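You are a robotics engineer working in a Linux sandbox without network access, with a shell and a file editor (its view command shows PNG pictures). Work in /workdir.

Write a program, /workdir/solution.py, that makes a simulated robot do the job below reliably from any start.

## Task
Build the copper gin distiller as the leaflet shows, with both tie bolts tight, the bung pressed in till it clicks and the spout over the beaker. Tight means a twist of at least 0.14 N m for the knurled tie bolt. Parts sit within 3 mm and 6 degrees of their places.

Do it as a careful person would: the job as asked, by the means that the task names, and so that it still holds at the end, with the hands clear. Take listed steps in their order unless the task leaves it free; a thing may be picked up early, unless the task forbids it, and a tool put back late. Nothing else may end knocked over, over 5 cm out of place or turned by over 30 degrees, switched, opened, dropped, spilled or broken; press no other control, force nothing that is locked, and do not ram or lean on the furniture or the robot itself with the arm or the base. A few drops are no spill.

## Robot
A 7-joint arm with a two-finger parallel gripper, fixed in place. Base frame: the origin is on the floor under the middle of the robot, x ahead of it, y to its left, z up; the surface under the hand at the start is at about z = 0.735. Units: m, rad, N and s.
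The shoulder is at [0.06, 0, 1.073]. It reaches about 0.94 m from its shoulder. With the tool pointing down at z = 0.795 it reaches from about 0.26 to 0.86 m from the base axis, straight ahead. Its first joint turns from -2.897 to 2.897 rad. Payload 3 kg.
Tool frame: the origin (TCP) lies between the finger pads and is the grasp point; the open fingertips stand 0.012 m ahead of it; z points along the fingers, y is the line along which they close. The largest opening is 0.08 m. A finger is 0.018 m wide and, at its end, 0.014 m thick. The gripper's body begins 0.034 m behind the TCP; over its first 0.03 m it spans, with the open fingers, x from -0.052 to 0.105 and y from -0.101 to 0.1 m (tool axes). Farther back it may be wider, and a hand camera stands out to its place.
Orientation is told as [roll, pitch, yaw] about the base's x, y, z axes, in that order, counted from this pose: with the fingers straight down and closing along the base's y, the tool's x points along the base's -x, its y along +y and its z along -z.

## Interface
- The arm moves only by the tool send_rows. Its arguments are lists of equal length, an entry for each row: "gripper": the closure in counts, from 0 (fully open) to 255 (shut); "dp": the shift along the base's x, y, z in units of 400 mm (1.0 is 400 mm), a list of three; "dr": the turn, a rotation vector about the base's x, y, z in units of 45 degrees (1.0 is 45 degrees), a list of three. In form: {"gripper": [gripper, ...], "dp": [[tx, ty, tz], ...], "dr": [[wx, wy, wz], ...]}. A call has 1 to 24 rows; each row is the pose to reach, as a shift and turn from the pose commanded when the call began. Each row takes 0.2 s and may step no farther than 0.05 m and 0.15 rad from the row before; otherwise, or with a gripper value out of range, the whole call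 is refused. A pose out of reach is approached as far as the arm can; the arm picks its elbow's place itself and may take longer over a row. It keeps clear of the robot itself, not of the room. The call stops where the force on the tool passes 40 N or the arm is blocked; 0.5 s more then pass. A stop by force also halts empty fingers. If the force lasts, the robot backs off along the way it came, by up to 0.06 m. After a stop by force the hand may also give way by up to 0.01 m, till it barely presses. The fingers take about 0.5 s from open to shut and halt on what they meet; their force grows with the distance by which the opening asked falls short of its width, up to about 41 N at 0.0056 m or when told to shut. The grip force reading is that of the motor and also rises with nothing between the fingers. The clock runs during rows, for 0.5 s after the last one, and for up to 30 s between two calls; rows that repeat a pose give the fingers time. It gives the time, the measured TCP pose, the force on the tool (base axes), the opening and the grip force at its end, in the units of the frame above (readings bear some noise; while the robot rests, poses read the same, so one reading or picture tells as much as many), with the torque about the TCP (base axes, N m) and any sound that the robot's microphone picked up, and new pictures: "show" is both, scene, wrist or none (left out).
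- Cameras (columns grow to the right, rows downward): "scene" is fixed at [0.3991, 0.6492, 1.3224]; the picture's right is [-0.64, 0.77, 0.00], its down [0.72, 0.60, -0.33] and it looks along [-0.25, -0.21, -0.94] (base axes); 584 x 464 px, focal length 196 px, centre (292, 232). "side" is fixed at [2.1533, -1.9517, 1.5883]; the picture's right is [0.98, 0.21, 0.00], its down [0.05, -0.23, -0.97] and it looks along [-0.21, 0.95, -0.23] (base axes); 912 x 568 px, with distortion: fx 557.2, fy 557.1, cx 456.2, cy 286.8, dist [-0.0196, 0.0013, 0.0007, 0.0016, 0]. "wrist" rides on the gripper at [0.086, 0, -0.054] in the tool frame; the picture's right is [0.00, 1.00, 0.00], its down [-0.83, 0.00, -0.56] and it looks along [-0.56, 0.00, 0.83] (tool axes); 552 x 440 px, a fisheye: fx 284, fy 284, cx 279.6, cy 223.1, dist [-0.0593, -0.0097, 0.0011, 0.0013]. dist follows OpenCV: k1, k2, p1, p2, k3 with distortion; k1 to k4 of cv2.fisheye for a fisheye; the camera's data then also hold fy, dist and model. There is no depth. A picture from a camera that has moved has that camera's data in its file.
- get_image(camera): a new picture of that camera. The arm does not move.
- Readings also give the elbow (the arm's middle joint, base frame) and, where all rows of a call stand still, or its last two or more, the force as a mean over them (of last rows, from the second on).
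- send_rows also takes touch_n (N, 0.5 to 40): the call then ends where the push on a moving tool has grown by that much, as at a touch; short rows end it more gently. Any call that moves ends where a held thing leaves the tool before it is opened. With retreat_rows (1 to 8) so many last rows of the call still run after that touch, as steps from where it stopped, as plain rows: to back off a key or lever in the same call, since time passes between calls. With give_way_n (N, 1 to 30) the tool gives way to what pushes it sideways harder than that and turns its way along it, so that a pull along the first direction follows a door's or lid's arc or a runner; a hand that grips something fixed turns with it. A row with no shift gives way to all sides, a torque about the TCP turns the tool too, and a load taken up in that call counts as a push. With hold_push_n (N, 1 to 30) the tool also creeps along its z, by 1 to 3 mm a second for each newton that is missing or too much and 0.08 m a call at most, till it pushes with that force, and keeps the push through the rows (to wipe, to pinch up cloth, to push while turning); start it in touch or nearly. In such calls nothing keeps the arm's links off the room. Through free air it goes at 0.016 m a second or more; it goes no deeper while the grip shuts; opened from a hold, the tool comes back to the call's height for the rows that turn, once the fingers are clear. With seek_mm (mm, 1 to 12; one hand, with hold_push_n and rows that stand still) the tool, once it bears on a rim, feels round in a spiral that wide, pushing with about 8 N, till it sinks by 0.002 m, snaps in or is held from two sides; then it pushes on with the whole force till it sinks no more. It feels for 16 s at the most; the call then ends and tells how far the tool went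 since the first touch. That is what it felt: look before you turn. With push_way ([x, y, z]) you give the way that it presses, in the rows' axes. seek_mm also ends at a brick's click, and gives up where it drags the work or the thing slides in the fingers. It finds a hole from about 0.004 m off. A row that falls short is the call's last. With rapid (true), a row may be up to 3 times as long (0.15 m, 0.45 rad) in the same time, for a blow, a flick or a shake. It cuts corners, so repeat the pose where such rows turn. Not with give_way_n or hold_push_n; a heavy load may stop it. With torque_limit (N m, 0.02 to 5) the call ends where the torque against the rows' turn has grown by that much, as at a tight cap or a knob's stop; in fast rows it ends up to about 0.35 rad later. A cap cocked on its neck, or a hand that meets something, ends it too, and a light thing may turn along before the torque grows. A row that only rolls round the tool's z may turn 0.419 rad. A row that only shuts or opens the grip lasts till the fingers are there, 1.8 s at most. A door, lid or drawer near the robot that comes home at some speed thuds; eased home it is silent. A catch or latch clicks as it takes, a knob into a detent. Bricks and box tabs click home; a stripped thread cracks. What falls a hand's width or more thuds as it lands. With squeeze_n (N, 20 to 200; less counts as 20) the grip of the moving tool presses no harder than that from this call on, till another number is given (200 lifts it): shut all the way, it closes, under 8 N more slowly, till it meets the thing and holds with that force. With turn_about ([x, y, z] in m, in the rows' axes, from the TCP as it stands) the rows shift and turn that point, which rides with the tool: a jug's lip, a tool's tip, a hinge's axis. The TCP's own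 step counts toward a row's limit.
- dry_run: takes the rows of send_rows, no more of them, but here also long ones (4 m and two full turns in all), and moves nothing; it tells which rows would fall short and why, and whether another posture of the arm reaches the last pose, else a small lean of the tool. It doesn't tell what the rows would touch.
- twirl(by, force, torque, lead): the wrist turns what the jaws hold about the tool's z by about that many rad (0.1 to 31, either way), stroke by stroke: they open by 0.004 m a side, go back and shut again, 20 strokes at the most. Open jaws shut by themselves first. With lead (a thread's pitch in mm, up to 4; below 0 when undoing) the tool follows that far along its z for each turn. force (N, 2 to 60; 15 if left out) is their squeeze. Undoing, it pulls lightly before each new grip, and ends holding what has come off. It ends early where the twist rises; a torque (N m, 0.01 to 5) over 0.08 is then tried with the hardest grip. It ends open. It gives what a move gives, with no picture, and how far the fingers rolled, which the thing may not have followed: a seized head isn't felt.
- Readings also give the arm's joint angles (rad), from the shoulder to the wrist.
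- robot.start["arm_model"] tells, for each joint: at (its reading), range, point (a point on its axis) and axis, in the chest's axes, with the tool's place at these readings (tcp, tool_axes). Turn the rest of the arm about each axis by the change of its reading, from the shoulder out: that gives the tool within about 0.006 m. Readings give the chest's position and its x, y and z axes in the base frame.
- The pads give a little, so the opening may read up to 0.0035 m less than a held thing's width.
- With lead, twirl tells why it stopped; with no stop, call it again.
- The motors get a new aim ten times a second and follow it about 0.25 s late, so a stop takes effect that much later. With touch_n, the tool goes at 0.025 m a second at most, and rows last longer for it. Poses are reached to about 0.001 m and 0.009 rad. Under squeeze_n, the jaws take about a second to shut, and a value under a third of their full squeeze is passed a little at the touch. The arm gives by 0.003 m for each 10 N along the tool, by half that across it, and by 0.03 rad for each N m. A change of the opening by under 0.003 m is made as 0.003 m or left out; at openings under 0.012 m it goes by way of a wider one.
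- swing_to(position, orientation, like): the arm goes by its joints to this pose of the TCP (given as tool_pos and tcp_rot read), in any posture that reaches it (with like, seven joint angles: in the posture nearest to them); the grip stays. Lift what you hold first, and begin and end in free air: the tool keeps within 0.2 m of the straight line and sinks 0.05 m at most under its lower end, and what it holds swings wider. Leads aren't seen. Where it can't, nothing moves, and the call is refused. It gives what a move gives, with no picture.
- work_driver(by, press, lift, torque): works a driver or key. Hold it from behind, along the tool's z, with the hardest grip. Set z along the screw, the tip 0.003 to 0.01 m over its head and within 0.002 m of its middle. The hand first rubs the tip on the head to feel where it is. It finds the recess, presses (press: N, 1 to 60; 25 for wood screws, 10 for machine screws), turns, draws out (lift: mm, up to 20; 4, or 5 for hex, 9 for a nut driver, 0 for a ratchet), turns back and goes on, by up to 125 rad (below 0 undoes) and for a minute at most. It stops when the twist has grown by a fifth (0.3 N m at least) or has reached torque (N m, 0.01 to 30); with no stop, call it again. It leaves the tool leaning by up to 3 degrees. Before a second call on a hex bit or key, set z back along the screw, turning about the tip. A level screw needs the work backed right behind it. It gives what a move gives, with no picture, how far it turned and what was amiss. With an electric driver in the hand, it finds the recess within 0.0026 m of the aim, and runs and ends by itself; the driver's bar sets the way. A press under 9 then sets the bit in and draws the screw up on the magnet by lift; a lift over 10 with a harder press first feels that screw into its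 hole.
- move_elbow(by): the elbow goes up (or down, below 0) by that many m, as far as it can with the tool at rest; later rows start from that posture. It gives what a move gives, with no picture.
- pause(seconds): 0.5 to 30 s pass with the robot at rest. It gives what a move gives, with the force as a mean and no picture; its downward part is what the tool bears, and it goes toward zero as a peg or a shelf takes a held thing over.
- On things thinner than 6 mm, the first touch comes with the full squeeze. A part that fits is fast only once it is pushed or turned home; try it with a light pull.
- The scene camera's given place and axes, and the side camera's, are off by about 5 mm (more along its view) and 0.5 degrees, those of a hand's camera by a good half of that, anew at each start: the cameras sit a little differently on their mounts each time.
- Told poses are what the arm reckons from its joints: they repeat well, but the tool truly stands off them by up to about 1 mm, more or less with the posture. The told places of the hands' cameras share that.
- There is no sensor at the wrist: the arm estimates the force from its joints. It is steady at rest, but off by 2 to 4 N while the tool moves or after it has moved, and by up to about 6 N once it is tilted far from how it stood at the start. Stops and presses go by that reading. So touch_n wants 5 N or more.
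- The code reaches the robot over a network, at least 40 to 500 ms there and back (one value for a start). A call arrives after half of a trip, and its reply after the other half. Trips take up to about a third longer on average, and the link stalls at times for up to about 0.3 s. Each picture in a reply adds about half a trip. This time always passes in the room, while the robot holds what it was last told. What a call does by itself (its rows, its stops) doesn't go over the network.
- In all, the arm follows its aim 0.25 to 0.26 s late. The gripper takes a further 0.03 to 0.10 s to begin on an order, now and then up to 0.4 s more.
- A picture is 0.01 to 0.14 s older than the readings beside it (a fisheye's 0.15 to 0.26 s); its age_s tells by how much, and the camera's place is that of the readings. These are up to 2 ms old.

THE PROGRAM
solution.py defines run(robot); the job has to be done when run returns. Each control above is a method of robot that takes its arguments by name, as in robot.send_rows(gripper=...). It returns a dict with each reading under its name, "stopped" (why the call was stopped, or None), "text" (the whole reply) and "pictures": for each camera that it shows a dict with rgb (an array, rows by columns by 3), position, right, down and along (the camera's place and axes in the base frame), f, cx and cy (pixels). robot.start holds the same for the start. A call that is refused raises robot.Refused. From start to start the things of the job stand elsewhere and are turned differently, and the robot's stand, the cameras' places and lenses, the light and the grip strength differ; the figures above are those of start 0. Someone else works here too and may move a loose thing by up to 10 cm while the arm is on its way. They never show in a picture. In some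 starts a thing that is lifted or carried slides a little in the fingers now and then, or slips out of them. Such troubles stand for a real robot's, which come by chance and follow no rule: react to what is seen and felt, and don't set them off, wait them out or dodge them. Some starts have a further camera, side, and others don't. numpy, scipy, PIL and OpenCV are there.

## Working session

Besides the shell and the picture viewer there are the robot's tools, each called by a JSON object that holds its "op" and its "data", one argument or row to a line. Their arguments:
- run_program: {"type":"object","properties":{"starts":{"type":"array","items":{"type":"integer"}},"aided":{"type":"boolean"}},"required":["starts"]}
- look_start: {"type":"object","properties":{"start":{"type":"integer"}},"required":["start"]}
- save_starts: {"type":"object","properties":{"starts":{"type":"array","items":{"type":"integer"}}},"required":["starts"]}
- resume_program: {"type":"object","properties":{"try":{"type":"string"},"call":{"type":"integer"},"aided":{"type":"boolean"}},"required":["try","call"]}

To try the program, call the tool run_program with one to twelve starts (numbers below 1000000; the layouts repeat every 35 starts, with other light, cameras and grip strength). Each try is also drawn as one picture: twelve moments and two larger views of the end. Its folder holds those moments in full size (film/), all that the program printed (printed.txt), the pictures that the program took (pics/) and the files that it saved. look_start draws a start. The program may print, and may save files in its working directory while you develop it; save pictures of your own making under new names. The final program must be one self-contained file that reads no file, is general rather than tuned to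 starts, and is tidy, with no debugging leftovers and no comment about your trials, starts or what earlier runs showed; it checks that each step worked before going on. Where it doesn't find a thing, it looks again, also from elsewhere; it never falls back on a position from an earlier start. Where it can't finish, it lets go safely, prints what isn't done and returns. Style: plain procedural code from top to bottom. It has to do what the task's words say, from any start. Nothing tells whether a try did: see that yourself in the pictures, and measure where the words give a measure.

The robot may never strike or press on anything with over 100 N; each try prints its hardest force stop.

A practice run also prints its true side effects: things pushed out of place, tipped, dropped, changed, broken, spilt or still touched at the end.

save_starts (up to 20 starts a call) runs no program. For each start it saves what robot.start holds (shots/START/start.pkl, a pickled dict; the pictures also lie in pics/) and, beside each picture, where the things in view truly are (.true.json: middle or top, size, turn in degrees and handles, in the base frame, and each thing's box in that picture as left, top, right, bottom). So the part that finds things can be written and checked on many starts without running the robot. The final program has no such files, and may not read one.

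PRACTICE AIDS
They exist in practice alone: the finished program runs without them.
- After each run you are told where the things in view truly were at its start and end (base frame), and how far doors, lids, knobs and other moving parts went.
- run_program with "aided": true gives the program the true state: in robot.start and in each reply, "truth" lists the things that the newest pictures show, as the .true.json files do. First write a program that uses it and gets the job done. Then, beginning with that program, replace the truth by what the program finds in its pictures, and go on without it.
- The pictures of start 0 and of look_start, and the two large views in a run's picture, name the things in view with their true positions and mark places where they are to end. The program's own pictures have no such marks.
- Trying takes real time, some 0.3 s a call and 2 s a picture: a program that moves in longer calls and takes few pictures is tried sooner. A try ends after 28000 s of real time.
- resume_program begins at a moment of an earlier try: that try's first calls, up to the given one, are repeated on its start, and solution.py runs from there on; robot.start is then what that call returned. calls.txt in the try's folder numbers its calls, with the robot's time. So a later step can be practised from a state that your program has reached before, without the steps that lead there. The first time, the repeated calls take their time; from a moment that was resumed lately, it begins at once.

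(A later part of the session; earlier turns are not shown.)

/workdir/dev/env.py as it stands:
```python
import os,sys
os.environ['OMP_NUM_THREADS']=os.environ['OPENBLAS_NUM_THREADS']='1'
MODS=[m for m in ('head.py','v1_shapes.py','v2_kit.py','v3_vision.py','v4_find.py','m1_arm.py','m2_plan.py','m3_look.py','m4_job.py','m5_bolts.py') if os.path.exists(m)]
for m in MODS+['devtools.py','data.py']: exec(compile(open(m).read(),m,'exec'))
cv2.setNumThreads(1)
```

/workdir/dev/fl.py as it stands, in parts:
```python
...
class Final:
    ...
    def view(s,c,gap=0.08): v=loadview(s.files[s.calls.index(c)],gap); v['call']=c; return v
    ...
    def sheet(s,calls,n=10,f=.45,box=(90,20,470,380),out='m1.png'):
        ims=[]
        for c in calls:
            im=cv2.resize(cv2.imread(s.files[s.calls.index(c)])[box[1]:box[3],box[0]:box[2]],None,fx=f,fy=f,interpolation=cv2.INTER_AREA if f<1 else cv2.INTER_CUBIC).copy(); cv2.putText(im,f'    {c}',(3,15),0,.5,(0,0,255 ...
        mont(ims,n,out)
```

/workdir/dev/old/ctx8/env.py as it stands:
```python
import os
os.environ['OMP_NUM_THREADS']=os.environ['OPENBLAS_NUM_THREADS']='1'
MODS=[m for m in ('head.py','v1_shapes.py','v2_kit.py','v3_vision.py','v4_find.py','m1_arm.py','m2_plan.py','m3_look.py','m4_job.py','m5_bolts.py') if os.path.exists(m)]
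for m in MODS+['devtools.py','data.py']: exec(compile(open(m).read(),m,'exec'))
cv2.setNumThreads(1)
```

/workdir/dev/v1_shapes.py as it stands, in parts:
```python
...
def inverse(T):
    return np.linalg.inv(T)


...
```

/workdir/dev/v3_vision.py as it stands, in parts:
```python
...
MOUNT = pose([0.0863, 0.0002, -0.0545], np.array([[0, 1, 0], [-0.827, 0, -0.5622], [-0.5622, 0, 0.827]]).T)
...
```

{"op": "run_program", "data": {
  "starts": [38,40,46,47,49,50]
}}

```text
start 38: the program ran to its end; ended at 2429 s after 925 calls; force stops 0; side effects: none; picture: runs/034_start38/film.png
truly, at the start (base frame, m): bubble plate middle [0.608, 0.385, 0.763], turned -90.0 degrees; bubble cap middle [0.521, 0.457, 0.752], turned -35.0 degrees; sight glass middle [0.556, 0.638, 0.756], turned -122.0 degrees; bubble plate middle [0.518, 0.385, 0.763], turned -90.0 degrees; bubble cap middle [0.591, 0.566, 0.752], turned -149.0 degrees; sight glass middle [0.52, 0.525, 0.758], turned -176.0 degrees; bubble plate middle [0.318, 0.526, 0.753], turned 37.0 degrees; bubble cap middle [0.428, 0.465, 0.752], turned -90.0 degrees; sight glass middle [0.428, 0.545, 0.758], turned -90.0 degrees; botanical chamber middle [0.69, -0.029, 0.755], turned 97.0 degrees; botanical basket middle [0.424, 0.209, 0.757], turned -10.0 degrees; distiller head middle [0.554, -0.153, 0.766], turned -169.0 degrees; condenser middle [0.43, -0.228, 0.831], turned -150.0 degrees; swan neck pipe middle [0.448, -0.065, 0.773], turned -90.0 degrees; dial thermometer middle [0.568, -0.304, 0.753], turned 60.0 degrees; receiving beaker middle [0.44, 0.041, 0.771], turned -84.0 degrees
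truly, at the end (base frame, m): bubble plate middle [0.574, 0.242, 0.84], turned -153.0 degrees; bubble cap middle [0.574, 0.243, 0.849], turned -15.0 degrees; sight glass middle [0.575, 0.242, 0.917], turned -171.0 degrees; bubble plate middle [0.575, 0.242, 0.873], turned -107.0 degrees; bubble cap middle [0.575, 0.243, 0.915], turned 166.0 degrees; sight glass middle [0.574, 0.242, 0.851], turned 158.0 degrees; bubble plate middle [0.574, 0.242, 0.906], turned 24.0 degrees; bubble cap middle [0.576, 0.242, 0.882], turned -99.0 degrees; sight glass middle [0.574, 0.242, 0.884], turned -110.0 degrees; botanical chamber middle [0.574, 0.241, 0.947], turned 116.0 degrees; botanical basket middle [0.576, 0.243, 0.947], turned 49.0 degrees; distiller head middle [0.574, 0.241, 0.985], turned -90.0 degrees; condenser middle [0.561, 0.117, 0.92], turned -89.0 degrees; swan neck pipe middle [0.573, 0.179, 1.022], turned 89.0 degrees; dial thermometer middle [0.548, 0.281, 0.84], turned 86.0 degrees; receiving beaker middle [0.52, 0.116, 0.785], turned 46.0 degrees
The still is built.

start 40: the program ran to its end; ended at 2530 s after 965 calls; force stops 0; side effects: none; picture: runs/034_start40/film.png
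truly, at the start (base frame, m): bubble plate middle [0.414, 0.676, 0.752], turned -146.0 degrees; bubble cap middle [0.206, 0.789, 0.752], turned 112.0 degrees; sight glass middle [0.125, 0.742, 0.757], turned -174.0 degrees; bubble plate middle [0.107, 0.481, 0.752], turned 12.0 degrees; bubble cap middle [0.225, 0.735, 0.752], turned 36.0 degrees; sight glass middle [0.193, 0.681, 0.758], turned -45.0 degrees; bubble plate middle [0.389, 0.337, 0.756], turned 148.0 degrees; bubble cap middle [0.186, 0.561, 0.752], turned -45.0 degrees; sight glass middle [0.129, 0.617, 0.758], turned -45.0 degrees; botanical chamber middle [0.639, 0.363, 0.764], turned -45.0 degrees; botanical basket middle [0.485, 0.226, 0.757], turned 50.0 degrees; distiller head middle [0.843, 0.151, 0.757], turned -50.0 degrees; condenser middle [0.584, 0.073, 0.831], turned 93.0 degrees; swan neck pipe middle [0.575, 0.2, 0.773], turned -45.0 degrees; dial thermometer middle [0.686, 0.17, 0.762], turned 6.0 degrees; receiving beaker middle [0.4, 0.182, 0.767], turned -93.0 degrees
truly, at the end (base frame, m): bubble plate middle [0.448, 0.507, 0.873], turned -140.0 degrees; sight glass middle [0.449, 0.507, 0.917], turned 105.0 degrees; bubble plate middle [0.448, 0.507, 0.906], turned 21.0 degrees; sight glass middle [0.448, 0.507, 0.851], turned -94.0 degrees; bubble plate middle [0.447, 0.506, 0.84], turned 128.0 degrees; sight glass middle [0.448, 0.506, 0.884], turned -105.0 degrees; botanical chamber middle [0.448, 0.506, 0.947], turned -45.0 degrees; distiller head middle [0.448, 0.506, 0.985], turned -44.0 degrees; condenser middle [0.528, 0.41, 0.92], turned -45.0 degrees; swan neck pipe middle [0.492, 0.462, 1.022], turned -44.0 degrees; dial thermometer middle [0.4, 0.515, 0.84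], turned 81.0 degrees; receiving beaker middle [0.5, 0.381, 0.785], turned 83.0 degrees; knurled tie bolt middle [0.415, 0.473, 0.906], turned 50.0 degrees; knurled tie bolt middle [0.48, 0.539, 0.907], turned -24.0 degrees; filler bung middle [0.438, 0.553, 0.836], turned -163.0 degrees; distiller boiler middle [0.481, 0.473, 0.8], turned -45.0 degrees
The still is built.

start 46: the program ran to its end; ended at 2305 s after 923 calls; force stops 0; side effects: none; picture: runs/034_start46/film.png
truly, at the start (base frame, m): bubble plate middle [0.341, 0.671, 0.754], turned 53.0 degrees; bubble cap middle [0.081, 0.73, 0.752], turned 127.0 degrees; sight glass middle [0.148, 0.776, 0.758], turned 164.0 degrees; bubble plate middle [0.062, 0.482, 0.756], turned 4.0 degrees; bubble cap middle [0.165, 0.585, 0.752], turned -46.0 degrees; sight glass middle [0.122, 0.681, 0.758], turned -45.0 degrees; bubble plate middle [0.182, 0.412, 0.76], turned 41.0 degrees; bubble cap middle [0.115, 0.561, 0.752], turned -45.0 degrees; sight glass middle [0.059, 0.617, 0.758], turned -45.0 degrees; botanical chamber middle [0.699, 0.349, 0.755], turned 123.0 degrees; botanical basket middle [0.411, 0.284, 0.757], turned -27.0 degrees; distiller head middle [0.61, 0.278, 0.766], turned -45.0 degrees; condenser middle [0.541, 0.058, 0.831], turned -137.0 degrees; swan neck pipe middle [0.504, 0.2, 0.773], turned -45.0 degrees; dial thermometer middle [0.471, 0.173, 0.762], turned 89.0 degrees; receiving beaker middle [0.265, 0.433, 0.771], turned -152.0 degrees
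truly, at the end (base frame, m): bubble plate middle [0.374, 0.506, 0.873], turned 52.0 degrees; bubble cap middle [0.374, 0.506, 0.915], turned 58.0 degrees; sight glass middle [0.374, 0.506, 0.917], turned 166.0 degrees; bubble plate middle [0.375, 0.505, 0.906], turned -5.0 degrees; bubble cap middle [0.374, 0.506, 0.849], turned -64.0 degrees; sight glass middle [0.374, 0.506, 0.851], turned -145.0 degrees; bubble plate middle [0.374, 0.505, 0.84], turned 45.0 degrees; bubble cap middle [0.374, 0.506, 0.882], turned -94.0 degrees; sight glass middle [0.375, 0.506, 0.884], turned -69.0 degrees; botanical chamber middle [0.374, 0.505, 0.947], turned -165.0 degrees; botanical basket middle [0.372, 0.505, 0.947], turned 24.0 degrees; distiller head middle [0.375, 0.505, 0.985], turned -44.0 degrees; condenser middle [0.456, 0.409, 0.92], turned -44.0 degrees; swan neck pipe middle [0.419, 0.461, 1.022], turned -44.0 degrees; dial thermometer middle [0.327, 0.514, 0.84], turned 119.0 degrees; receiving beaker middle [0.428, 0.379, 0.785], turned -93.0 degrees
Looking for the pipe again.
The still is built.

start 47: the program ran to its end; ended at 2471 s after 981 calls; force stops 0; side effects: none; picture: runs/034_start47/film.png
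truly, at the start (base frame, m): bubble plate middle [0.632, 0.349, 0.76], turned -47.0 degrees; bubble cap middle [0.51, 0.472, 0.752], turned 66.0 degrees; sight glass middle [0.569, 0.528, 0.758], turned -3.0 degrees; bubble plate middle [0.472, 0.344, 0.756], turned 86.0 degrees; bubble cap middle [0.613, 0.435, 0.752], turned 72.0 degrees; sight glass middle [0.355, 0.393, 0.758], turned -129.0 degrees; bubble plate middle [0.397, 0.043, 0.756], turned 107.0 degrees; bubble cap middle [0.428, 0.415, 0.752], turned -90.0 degrees; sight glass middle [0.428, 0.495, 0.758], turned -90.0 degrees; botanical chamber middle [0.608, -0.045, 0.764], turned -90.0 degrees; botanical basket middle [0.442, 0.212, 0.757], turned 43.0 degrees; distiller head middle [0.578, -0.135, 0.766], turned -90.0 degrees; condenser middle [0.547, -0.344, 0.822], turned 43.0 degrees; swan neck pipe middle [0.448, -0.115, 0.773], turned -90.0 degrees; dial thermometer middle [0.571, -0.205, 0.762], turned 117.0 degrees; receiving beaker middle [0.42, 0.12, 0.771], turned -156.0 degrees
truly, at the end (base frame, m): bubble plate middle [0.574, 0.191, 0.873], turned -44.0 degrees; sight glass middle [0.574, 0.191, 0.884], turned 23.0 degrees; bubble plate middle [0.574, 0.191, 0.84], turned 92.0 degrees; sight glass middle [0.574, 0.191, 0.851], turned 91.0 degrees; bubble plate middle [0.575, 0.19, 0.905], turned 143.0 degrees; sight glass middle [0.575, 0.191, 0.917], turned -114.0 degrees; botanical chamber middle [0.574, 0.191, 0.947], turned -39.0 degrees; botanical basket middle [0.574, 0.192, 0.947], turned 4.0 degrees; distiller head middle [0.574, 0.19, 0.985], turned -90.0 degrees; condenser middle [0.562, 0.066, 0.92], turned -90.0 degrees; swan neck pipe middle [0.574, 0.128,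 1.022], turned -90.0 degrees; dial thermometer middle [0.547, 0.231, 0.84], turned -168.0 degrees; receiving beaker middle [0.521, 0.066, 0.785], turned 80.0 degrees; knurled tie bolt middle [0.528, 0.191, 0.906], turned 140.0 degrees; knurled tie bolt middle [0.62, 0.191, 0.906], turned 25.0 degrees; filler bung middle [0.601, 0.231, 0.836], turned 20.0 degrees
Looking for the beaker again.
The condenser slipped out of the fingers.
Looking for the condenser again.
The still is built.

start 49: the program ran to its end; ended at 2268 s after 855 calls; force stops 0; side effects: none; picture: runs/034_start49/film.png
truly, at the start (base frame, m): bubble plate middle [0.32, 0.68, 0.756], turned 73.0 degrees; sight glass middle [0.186, 0.745, 0.758], turned -45.0 degrees; bubble plate middle [0.309, 0.325, 0.756], turned -109.0 degrees; bubble cap middle [0.23, 0.644, 0.752], turned -51.0 degrees; sight glass middle [0.161, 0.596, 0.758], turned -46.0 degrees; bubble plate middle [0.19, 0.385, 0.756], turned 36.0 degrees; bubble cap middle [0.115, 0.561, 0.752], turned -45.0 degrees; sight glass middle [0.059, 0.617, 0.758], turned -45.0 degrees; botanical chamber middle [0.568, 0.363, 0.764], turned -45.0 degrees; botanical basket middle [0.501, 0.303, 0.757], turned -45.0 degrees; distiller head middle [0.672, 0.323, 0.766], turned -36.0 degrees; condenser middle [0.555, 0.055, 0.831], turned -117.0 degrees; swan neck pipe middle [0.504, 0.2, 0.773], turned -45.0 degrees; dial thermometer middle [0.57, 0.272, 0.762], turned -56.0 degrees; receiving beaker middle [0.387, 0.226, 0.771], turned 37.0 degrees; knurled tie bolt middle [0.695, 0.258, 0.827], turned -45.0 degrees
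truly, at the end (base frame, m): bubble plate middle [0.377, 0.506, 0.84], turned 88.0 degrees; sight glass middle [0.376, 0.506, 0.884], turned -25.0 degrees; bubble plate middle [0.376, 0.506, 0.873], turned -133.0 degrees; sight glass middle [0.376, 0.506, 0.851], turned -1.0 degrees; bubble plate middle [0.377, 0.505, 0.905], turned 9.0 degrees; sight glass middle [0.377, 0.505, 0.917], turned -50.0 degrees; botanical chamber middle [0.377, 0.505, 0.947], turned 6.0 degrees; botanical basket middle [0.376, 0.505, 0.947], turned -90.0 degrees; distiller head middle [0.377, 0.505, 0.985], turned 135.0 degrees; condenser middle [0.457, 0.409, 0.92], turned -45.0 degrees; swan neck pipe middle [0.421, 0.461, 1.022], turned -45.0 degrees; dial thermometer middle [0.329, 0.514, 0.84], turned -22.0 degrees; receiving beaker middle [0.428, 0.38, 0.785], turned -148.0 degrees; knurled tie bolt middle [0.344, 0.473, 0.906], turned -42.0 degrees; knurled tie bolt middle [0.409, 0.538, 0.906], turned -66.0 degrees; filler bung middle [0.367, 0.552, 0.836], turned -85.0 degrees
The still is built.

start 50: the program ran to its end; ended at 2886 s after 1112 calls; force stops 0; side effects: none; picture: runs/034_start50/film.png
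truly, at the start (base frame, m): bubble plate middle [0.299, 0.631, 0.763], turned -45.0 degrees; bubble cap middle [0.149, 0.798, 0.752], turned 37.0 degrees; sight glass middle [0.224, 0.663, 0.758], turned -142.0 degrees; bubble plate middle [0.238, 0.346, 0.756], turned 11.0 degrees; bubble cap middle [0.132, 0.675, 0.752], turned 90.0 degrees; sight glass middle [0.063, 0.723, 0.758], turned -40.0 degrees; bubble plate middle [0.122, 0.416, 0.756], turned 109.0 degrees; bubble cap middle [0.115, 0.561, 0.752], turned -45.0 degrees; sight glass middle [0.059, 0.617, 0.758], turned -45.0 degrees; botanical chamber middle [0.568, 0.363, 0.764], turned -45.0 degrees; botanical basket middle [0.355, 0.252, 0.757], turned 20.0 degrees; distiller head middle [0.617, 0.286, 0.766], turned 143.0 degrees; condenser middle [0.586, 0.063, 0.831], turned -96.0 degrees; swan neck pipe middle [0.504, 0.2, 0.773], turned -45.0 degrees; dial thermometer middle [0.482, 0.091, 0.762], turned -82.0 degrees; receiving beaker middle [0.398, 0.2, 0.771], turned -45.0 degrees
truly, at the end (base frame, m): bubble plate middle [0.376, 0.504, 0.84], turned -60.0 degrees; sight glass middle [0.377, 0.505, 0.851], turned 128.0 degrees; bubble plate middle [0.376, 0.505, 0.873], turned 30.0 degrees; sight glass middle [0.377, 0.505, 0.917], turned -95.0 degrees; bubble plate middle [0.377, 0.505, 0.906], turned 44.0 degrees; sight glass middle [0.376, 0.505, 0.884], turned -65.0 degrees; botanical chamber middle [0.377, 0.504, 0.947], turned -47.0 degrees; botanical basket middle [0.375, 0.504, 0.947], turned 4.0 degrees; distiller head middle [0.376, 0.503, 0.985], turned 135.0 degrees; condenser middle [0.455, 0.407, 0.92], turned -45.0 degrees; swan neck pipe middle [0.42, 0.459, 1.022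], turned -45.0 degrees; dial thermometer middle [0.329, 0.514, 0.84], turned -110.0 degrees; receiving beaker middle [0.427, 0.378, 0.785], turned -163.0 degrees; knurled tie bolt middle [0.343, 0.472, 0.906], turned 59.0 degrees; knurled tie bolt middle [0.409, 0.536, 0.907], turned -26.0 degrees; filler bung middle [0.367, 0.551, 0.836], turned 90.0 degrees
Looking for the chamber again.
The basket slipped out of the fingers.
Looking for the basket again.
Looking for the basket again.
Looking for the basket again.
Looking for the basket again.
Looking for the basket again.
The still is built.
```

```bash
cd /workdir/dev; tail -12 /tmp/s2.txt; pgrep -f sim.py; python - <<'E'
from PIL import Image
out=Image.new('RGB',(1560,810))
for k,s in enumerate((38,40,46,47,49,50)):
    im=Image.open(f'../runs/034_start{s}/film.png').crop((700,600,1220,1000))
    out.paste(im,(520*(k%3),405*(k//3)))
out.save('/tmp/ends.png')
E
timeout 500 python kn2.py 034_start38 034_start40 034_start46 034_start47 034_start49 034_start50 2>&1 | tail -20
```

```text
nohup: failed to run command 'setsid': No such file or directory
034_start38 0 z 78.9>78.6 dphi -160 dur [6.7, 7.0, 7.3, 11.6, 12.0] | z 78.5>78.3 dphi 57 dur [11.8, 7.3, 24.7, 11.2, 11.3] | z 78.3>78.5 dphi -53 dur [24.6, 15.3, 17.2, 12.5, 11.7]
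034_start38 1 z 79.3>78.4 dphi 176 dur [6.7, 7.0, 7.3, 13.9, 11.4] | z 78.5>78.7 dphi 31 dur [16.4, 15.4, 8.2, 11.8, 11.2] | z 78.4>78.5 dphi -30 dur [7.9, 8.2, 13.5, 11.2, 11.5]
034_start40 0 z 79.0>78.3 dphi -30 dur [7.0, 6.7, 6.9, 12.9, 12.0] | z 78.3>77.9 dphi -56 dur [16.3, 17.3, 15.4, 12.5, 12.1] | z 78.3>78.2 dphi -159 dur [12.8, 12.7, 16.8, 11.9, 11.1]
034_start40 1 z 79.2>78.3 dphi 91 dur [6.7, 6.9, 7.0, 8.8, 15.1] | z 78.4>78.3 dphi -79 dur [12.4, 15.9, 12.6, 12.2, 11.6] | z 78.2>78.4 dphi -7 dur [16.2, 16.8, 17.1, 11.5, 11.9]
034_start46 0 z 78.3>77.7 dphi -18 dur [6.6, 6.9, 8.7, 11.9, 12.3] | z 78.0>78.0 dphi -121 dur [13.2, 16.4, 12.3, 12.1, 11.2] | z 77.2>77.7 dphi -27 dur [15.7, 12.4, 12.4, 11.4, 13.1]
034_start46 1 z 78.3>77.6 dphi -46 dur [6.9, 8.4, 7.8, 11.9, 12.0] | z 77.9>77.6 dphi -119 dur [16.1, 7.5, 12.8, 11.9, 11.2] | z 77.8>77.9 dphi 30 dur [14.9, 12.4, 16.1, 11.4, 11.8]
034_start47 0 z 79.1>78.0 dphi -168 dur [6.7, 6.8, 7.0, 7.0, 7.0] | z 78.1>77.5 dphi 68 dur [7.1, 8.9, 8.5, 11.8, 11.4] | z 77.7>77.7 dphi 92 dur [12.7, 7.4, 15.7, 12.0, 11.4]
034_start47 1 z 79.0>78.2 dphi -78 dur [7.1, 6.7, 6.7, 8.3, 7.9] | z 78.0>77.6 dphi 102 dur [7.3, 8.9, 13.6, 12.3, 12.1] | z 77.8>77.7 dphi 20 dur [8.5, 8.6, 8.8, 11.9, 11.9]
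034_start49 0 z 79.1>78.3 dphi -99 dur [7.2, 7.1, 6.8, 6.8, 17.0] | z 78.4>78.1 dphi -74 dur [8.0, 15.7, 13.8, 11.5, 11.8] | z 78.0>77.8 dphi 81 dur [16.6, 7.4, 12.8, 11.5, 11.9]
034_start49 1 z 79.3>78.3 dphi 132 dur [6.8, 7.2, 6.8, 8.6, 13.2] | z 78.5>78.1 dphi -130 dur [7.4, 13.3, 15.6, 11.6, 11.7] | z 78.2>78.4 dphi 50 dur [13.2, 13.0, 7.4, 11.7, 11.6]
034_start50 0 z 79.3>78.3 dphi -55 dur [6.8, 6.7, 6.7, 6.7, 16.1] | z 77.9>77.9 dphi -141 dur [7.7, 17.3, 15.0, 11.4, 11.7] | z 78.0>77.8 dphi 169 dur [14.0, 24.4, 16.0, 11.7, 12.3]
034_start50 1 z 79.2>78.4 dphi -84 dur [7.0, 7.1, 6.9, 14.6, 12.4] | z 78.2>78.1 dphi -165 dur [8.5, 9.0, 17.2, 12.6, 11.5] | z 78.4>78.2 dphi 34 dur [12.0, 14.7, 16.9, 12.6, 12.1]
```

View /tmp/ends.png

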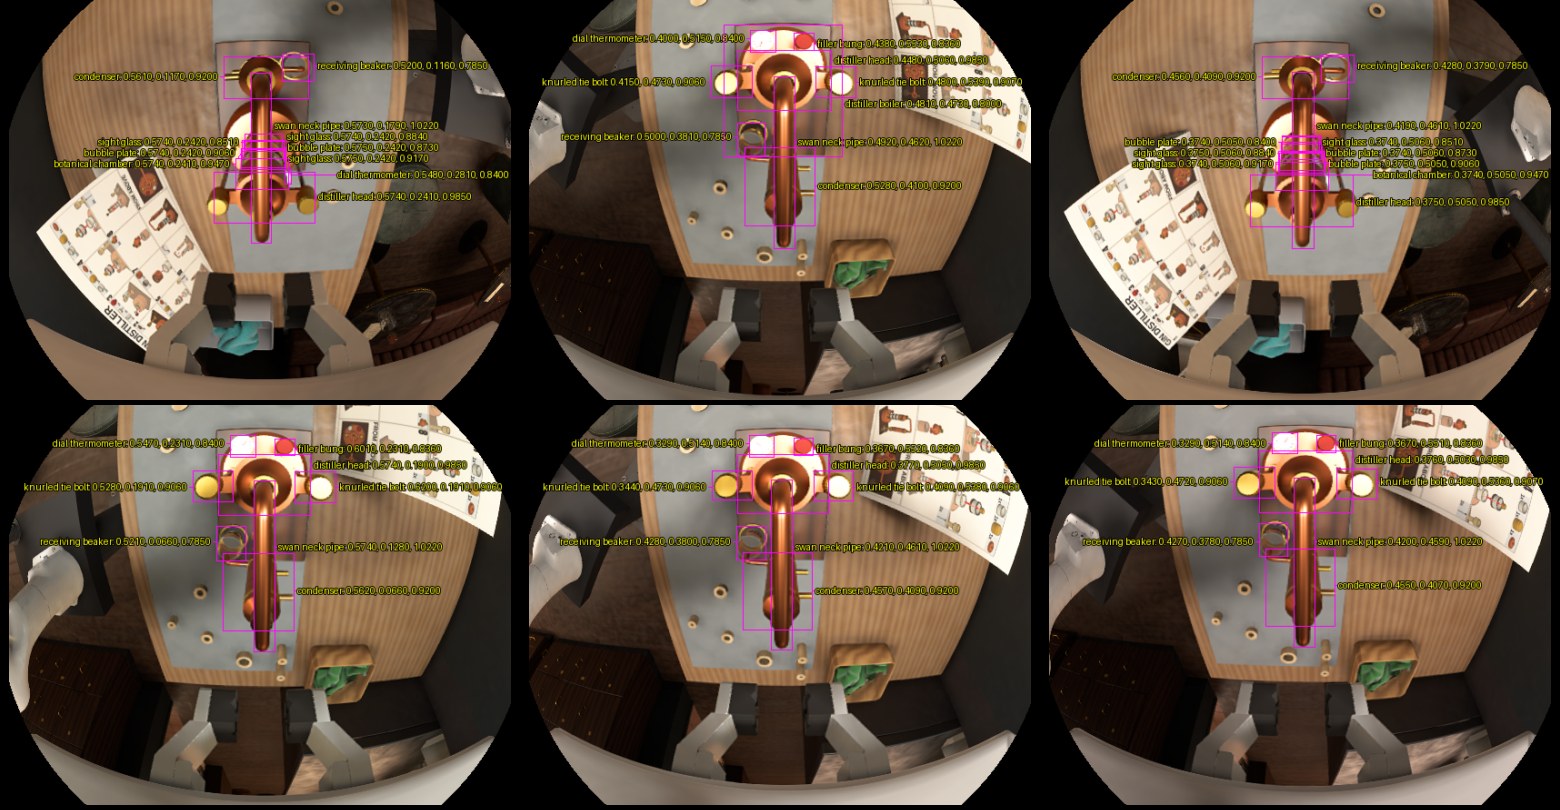

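```bash
cd /workdir/dev; nohup nice -n 19 python -u sim.py 027_start26 26 0.15 3 > /tmp/s2.txt 2>&1 &
cd /workdir/dev; python - <<'E'
exec(open('fl.py').read())
F=Final('034_start50')
L=[l.split() for l in open(F.dir+'/calls.txt')]
tw=[int(l[0]) for l in L if 'twirl' in l][0]
cs=[c for c in F.calls if 340<c<tw-90]
print(tw,len(cs))
F.sheet(cs,12,.36,out='m1.png')
E
```

```text
743 62
```

View /workdir/dev/m1.png

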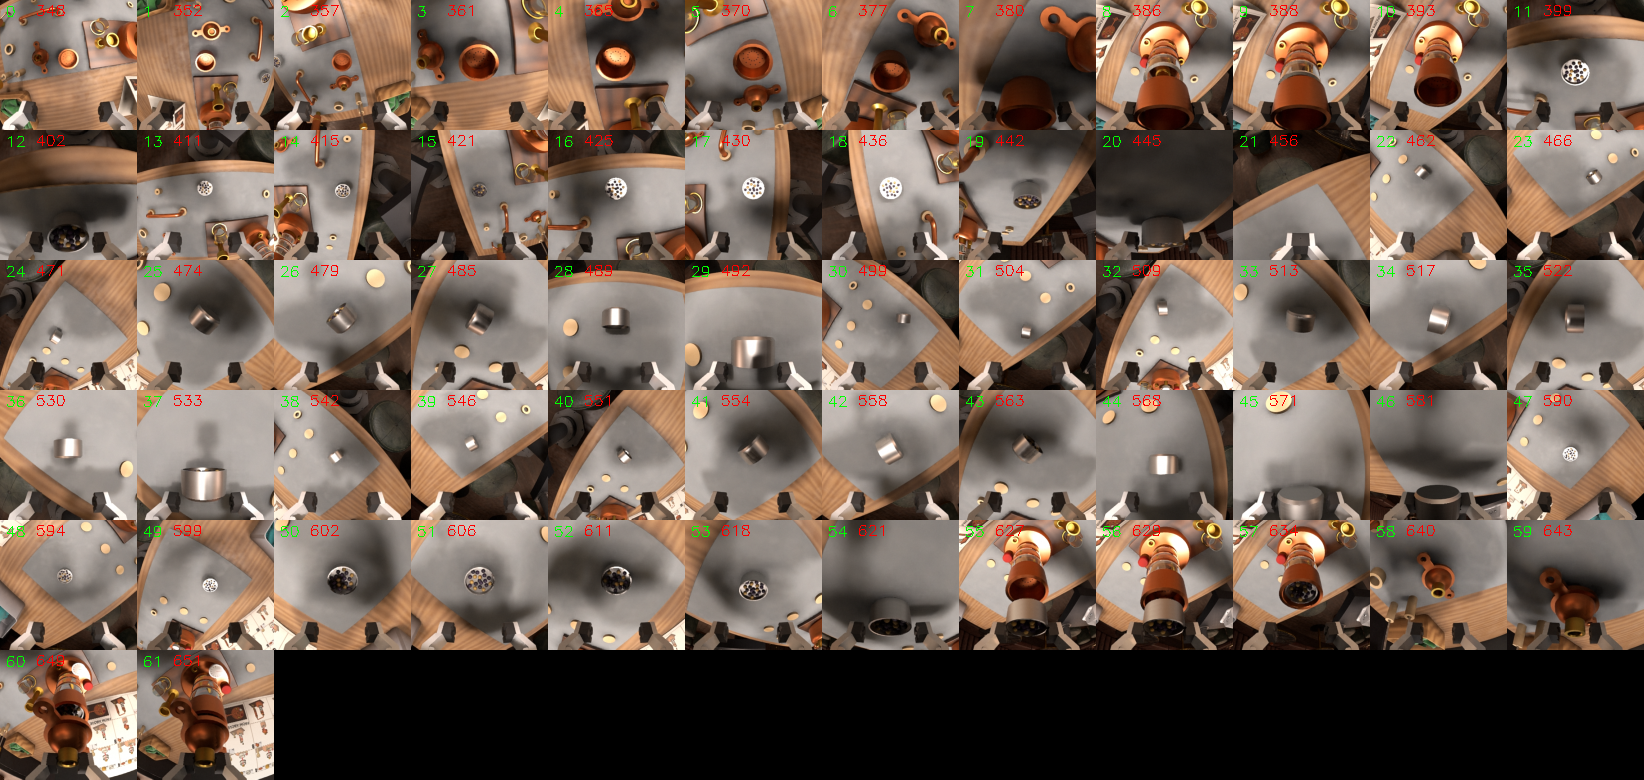

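```bash
cd /workdir/dev; sed -n '440,585p' ../runs/034_start50/calls.txt | awk '{printf "%s:%s:%s  ", $1,$2,substr($4,1,4)}'; echo; python - <<'E'
exec(open('fl.py').read())
F=Final('034_start50')
for c in (402,445,456,489,492,530,533,568,571,581):
    t=F.view(c)['told']@inverse(MOUNT); print(c,np.round(t[:3,3],4),np.round(t[:3,2],2),np.round(t[:3,1],2))
F.sheet([425,445,456,474,479,485,489,492,513,533,554,571],4,1.0,(100,60,460,400),out='m1.png')
E
```

```text
440:833.2:send  441:834.6:send  442:834.8:get_  443:836.4:send  444:838.5:send  445:838.7:get_  446:840.8:send  447:842.3:send  448:843.8:send  449:845.0:send  450:854.8:send  451:857.8:send  452:860.2:send  453:862.0:send  454:870.1:send  455:871.4:send  456:871.6:get_  457:875.5:send  458:876.5:send  459:878.5:send  460:882.1:send  461:883.5:send  462:883.7:get_  463:886.5:send  464:888.6:send  465:890.0:send  466:890.2:get_  467:893.4:send  468:896.0:send  469:898.6:send  470:899.9:send  471:900.1:get_  472:914.8:send  473:916.1:send  474:916.3:get_  475:919.2:send  476:921.3:send  477:922.8:swin  478:924.1:send  479:924.3:get_  480:927.6:send  481:930.3:send  482:932.8:send  483:934.5:swin  484:935.8:send  485:936.0:get_  486:944.8:send  487:947.8:send  488:949.1:send  489:949.2:get_  490:951.2:send  491:953.3:send  492:953.5:get_  493:955.4:send  494:957.7:send  495:959.0:send  496:960.5:send  497:963.1:send  498:964.4:send  499:964.6:get_  500:967.4:send  501:969.5:send  502:971.2:swin  503:972.6:send  504:972.8:get_  505:976.0:send  506:978.7:send  507:981.2:send  508:982.5:send  509:982.8:get_  510:995.5:send  511:997.9:send  512:999.1:send  513:999.4:get_  514:1002.2:send  515:1004.3:send  516:1005.6:send  517:1005.8:get_  518:1009.1:send  519:1011.8:send  520:1014.3:send  521:1015.6:send  522:1015.8:get_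  523:1023.9:send  524:1027.7:send  525:1031.0:send  526:1033.4:swin  527:1036.7:send  528:1038.3:swin  529:1039.6:send  530:1039.8:get_  531:1041.5:send  532:1043.8:send  533:1044.0:get_  534:1045.7:send  535:1048.0:send  536:1049.3:send  537:1050.9:send  538:1054.9:send  539:1056.5:swin  540:1059.9:send  541:1061.2:send  542:1061.4:get_  543:1064.4:send  544:1066.5:send  545:1067.8:send  546:1068.0:get_  547:1071.4:send  548:1074.1:send  549:1076.6:send  550:1077.9:send  551:1078.1:get_  552:1093.0:send  553:1094.3:send  554:1094.5:get_  555:1097.5:send  556:1099.6:send  557:1100.9:send  558:1101.1:get_  559:1104.5:send  560:1107.2:send  561:1109.7:send  562:1111.0:send  563:1111.2:get_  564:1124.7:send  565:1127.9:send  566:1130.6:send  567:1131.9:send  568:1132.1:get_  569:1133.6:send  570:1135.9:send  571:1136.1:get_  572:1137.7:send  573:1139.3:send  574:1140.9:send  575:1142.0:send  576:1147.8:send  577:1150.2:send  578:1152.5:send  579:1154.0:swin  580:1155.3:send  581:1155.5:get_  582:1159.9:send  583:1161.0:send  584:1163.2:send  585:1164.6:send  
402 [0.3557 0.2513 0.7783] [-0.13 -0.11 -0.99] [-0.65  0.76  0.  ]
445 [0.3563 0.2493 0.7704] [-0.37  0.2  -0.91] [-0.59 -0.8   0.06]
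456 [0.0643 0.6082 0.8198] [-0.83 -0.23 -0.5 ] [-0.26  0.96 -0.  ]
489 [0.1491 0.6064 0.8258] [-0.43 -0.47 -0.77] [-0.73  0.68 -0.  ]
492 [0.1197 0.5734 0.7711] [-0.44 -0.47 -0.76] [-0.73  0.69  0.  ]
530 [0.0532 0.4982 0.8333] [ 0.07  0.49 -0.87] [ 0.99 -0.15 -0.  ]
533 [0.0594 0.5332 0.7717] [ 0.08  0.54 -0.84] [ 0.99 -0.15 -0.  ]
568 [0.0576 0.6123 0.824 ] [ 0.34 -0.47 -0.82] [-0.81 -0.59  0.  ]
571 [0.0812 0.581  0.767 ] [ 0.29 -0.39 -0.87] [-0.8  -0.59 -0.  ]
581 [0.1257 0.677  0.8105] [-0.24 -0.23 -0.94] [ 0.7  -0.71 -0.01]
```

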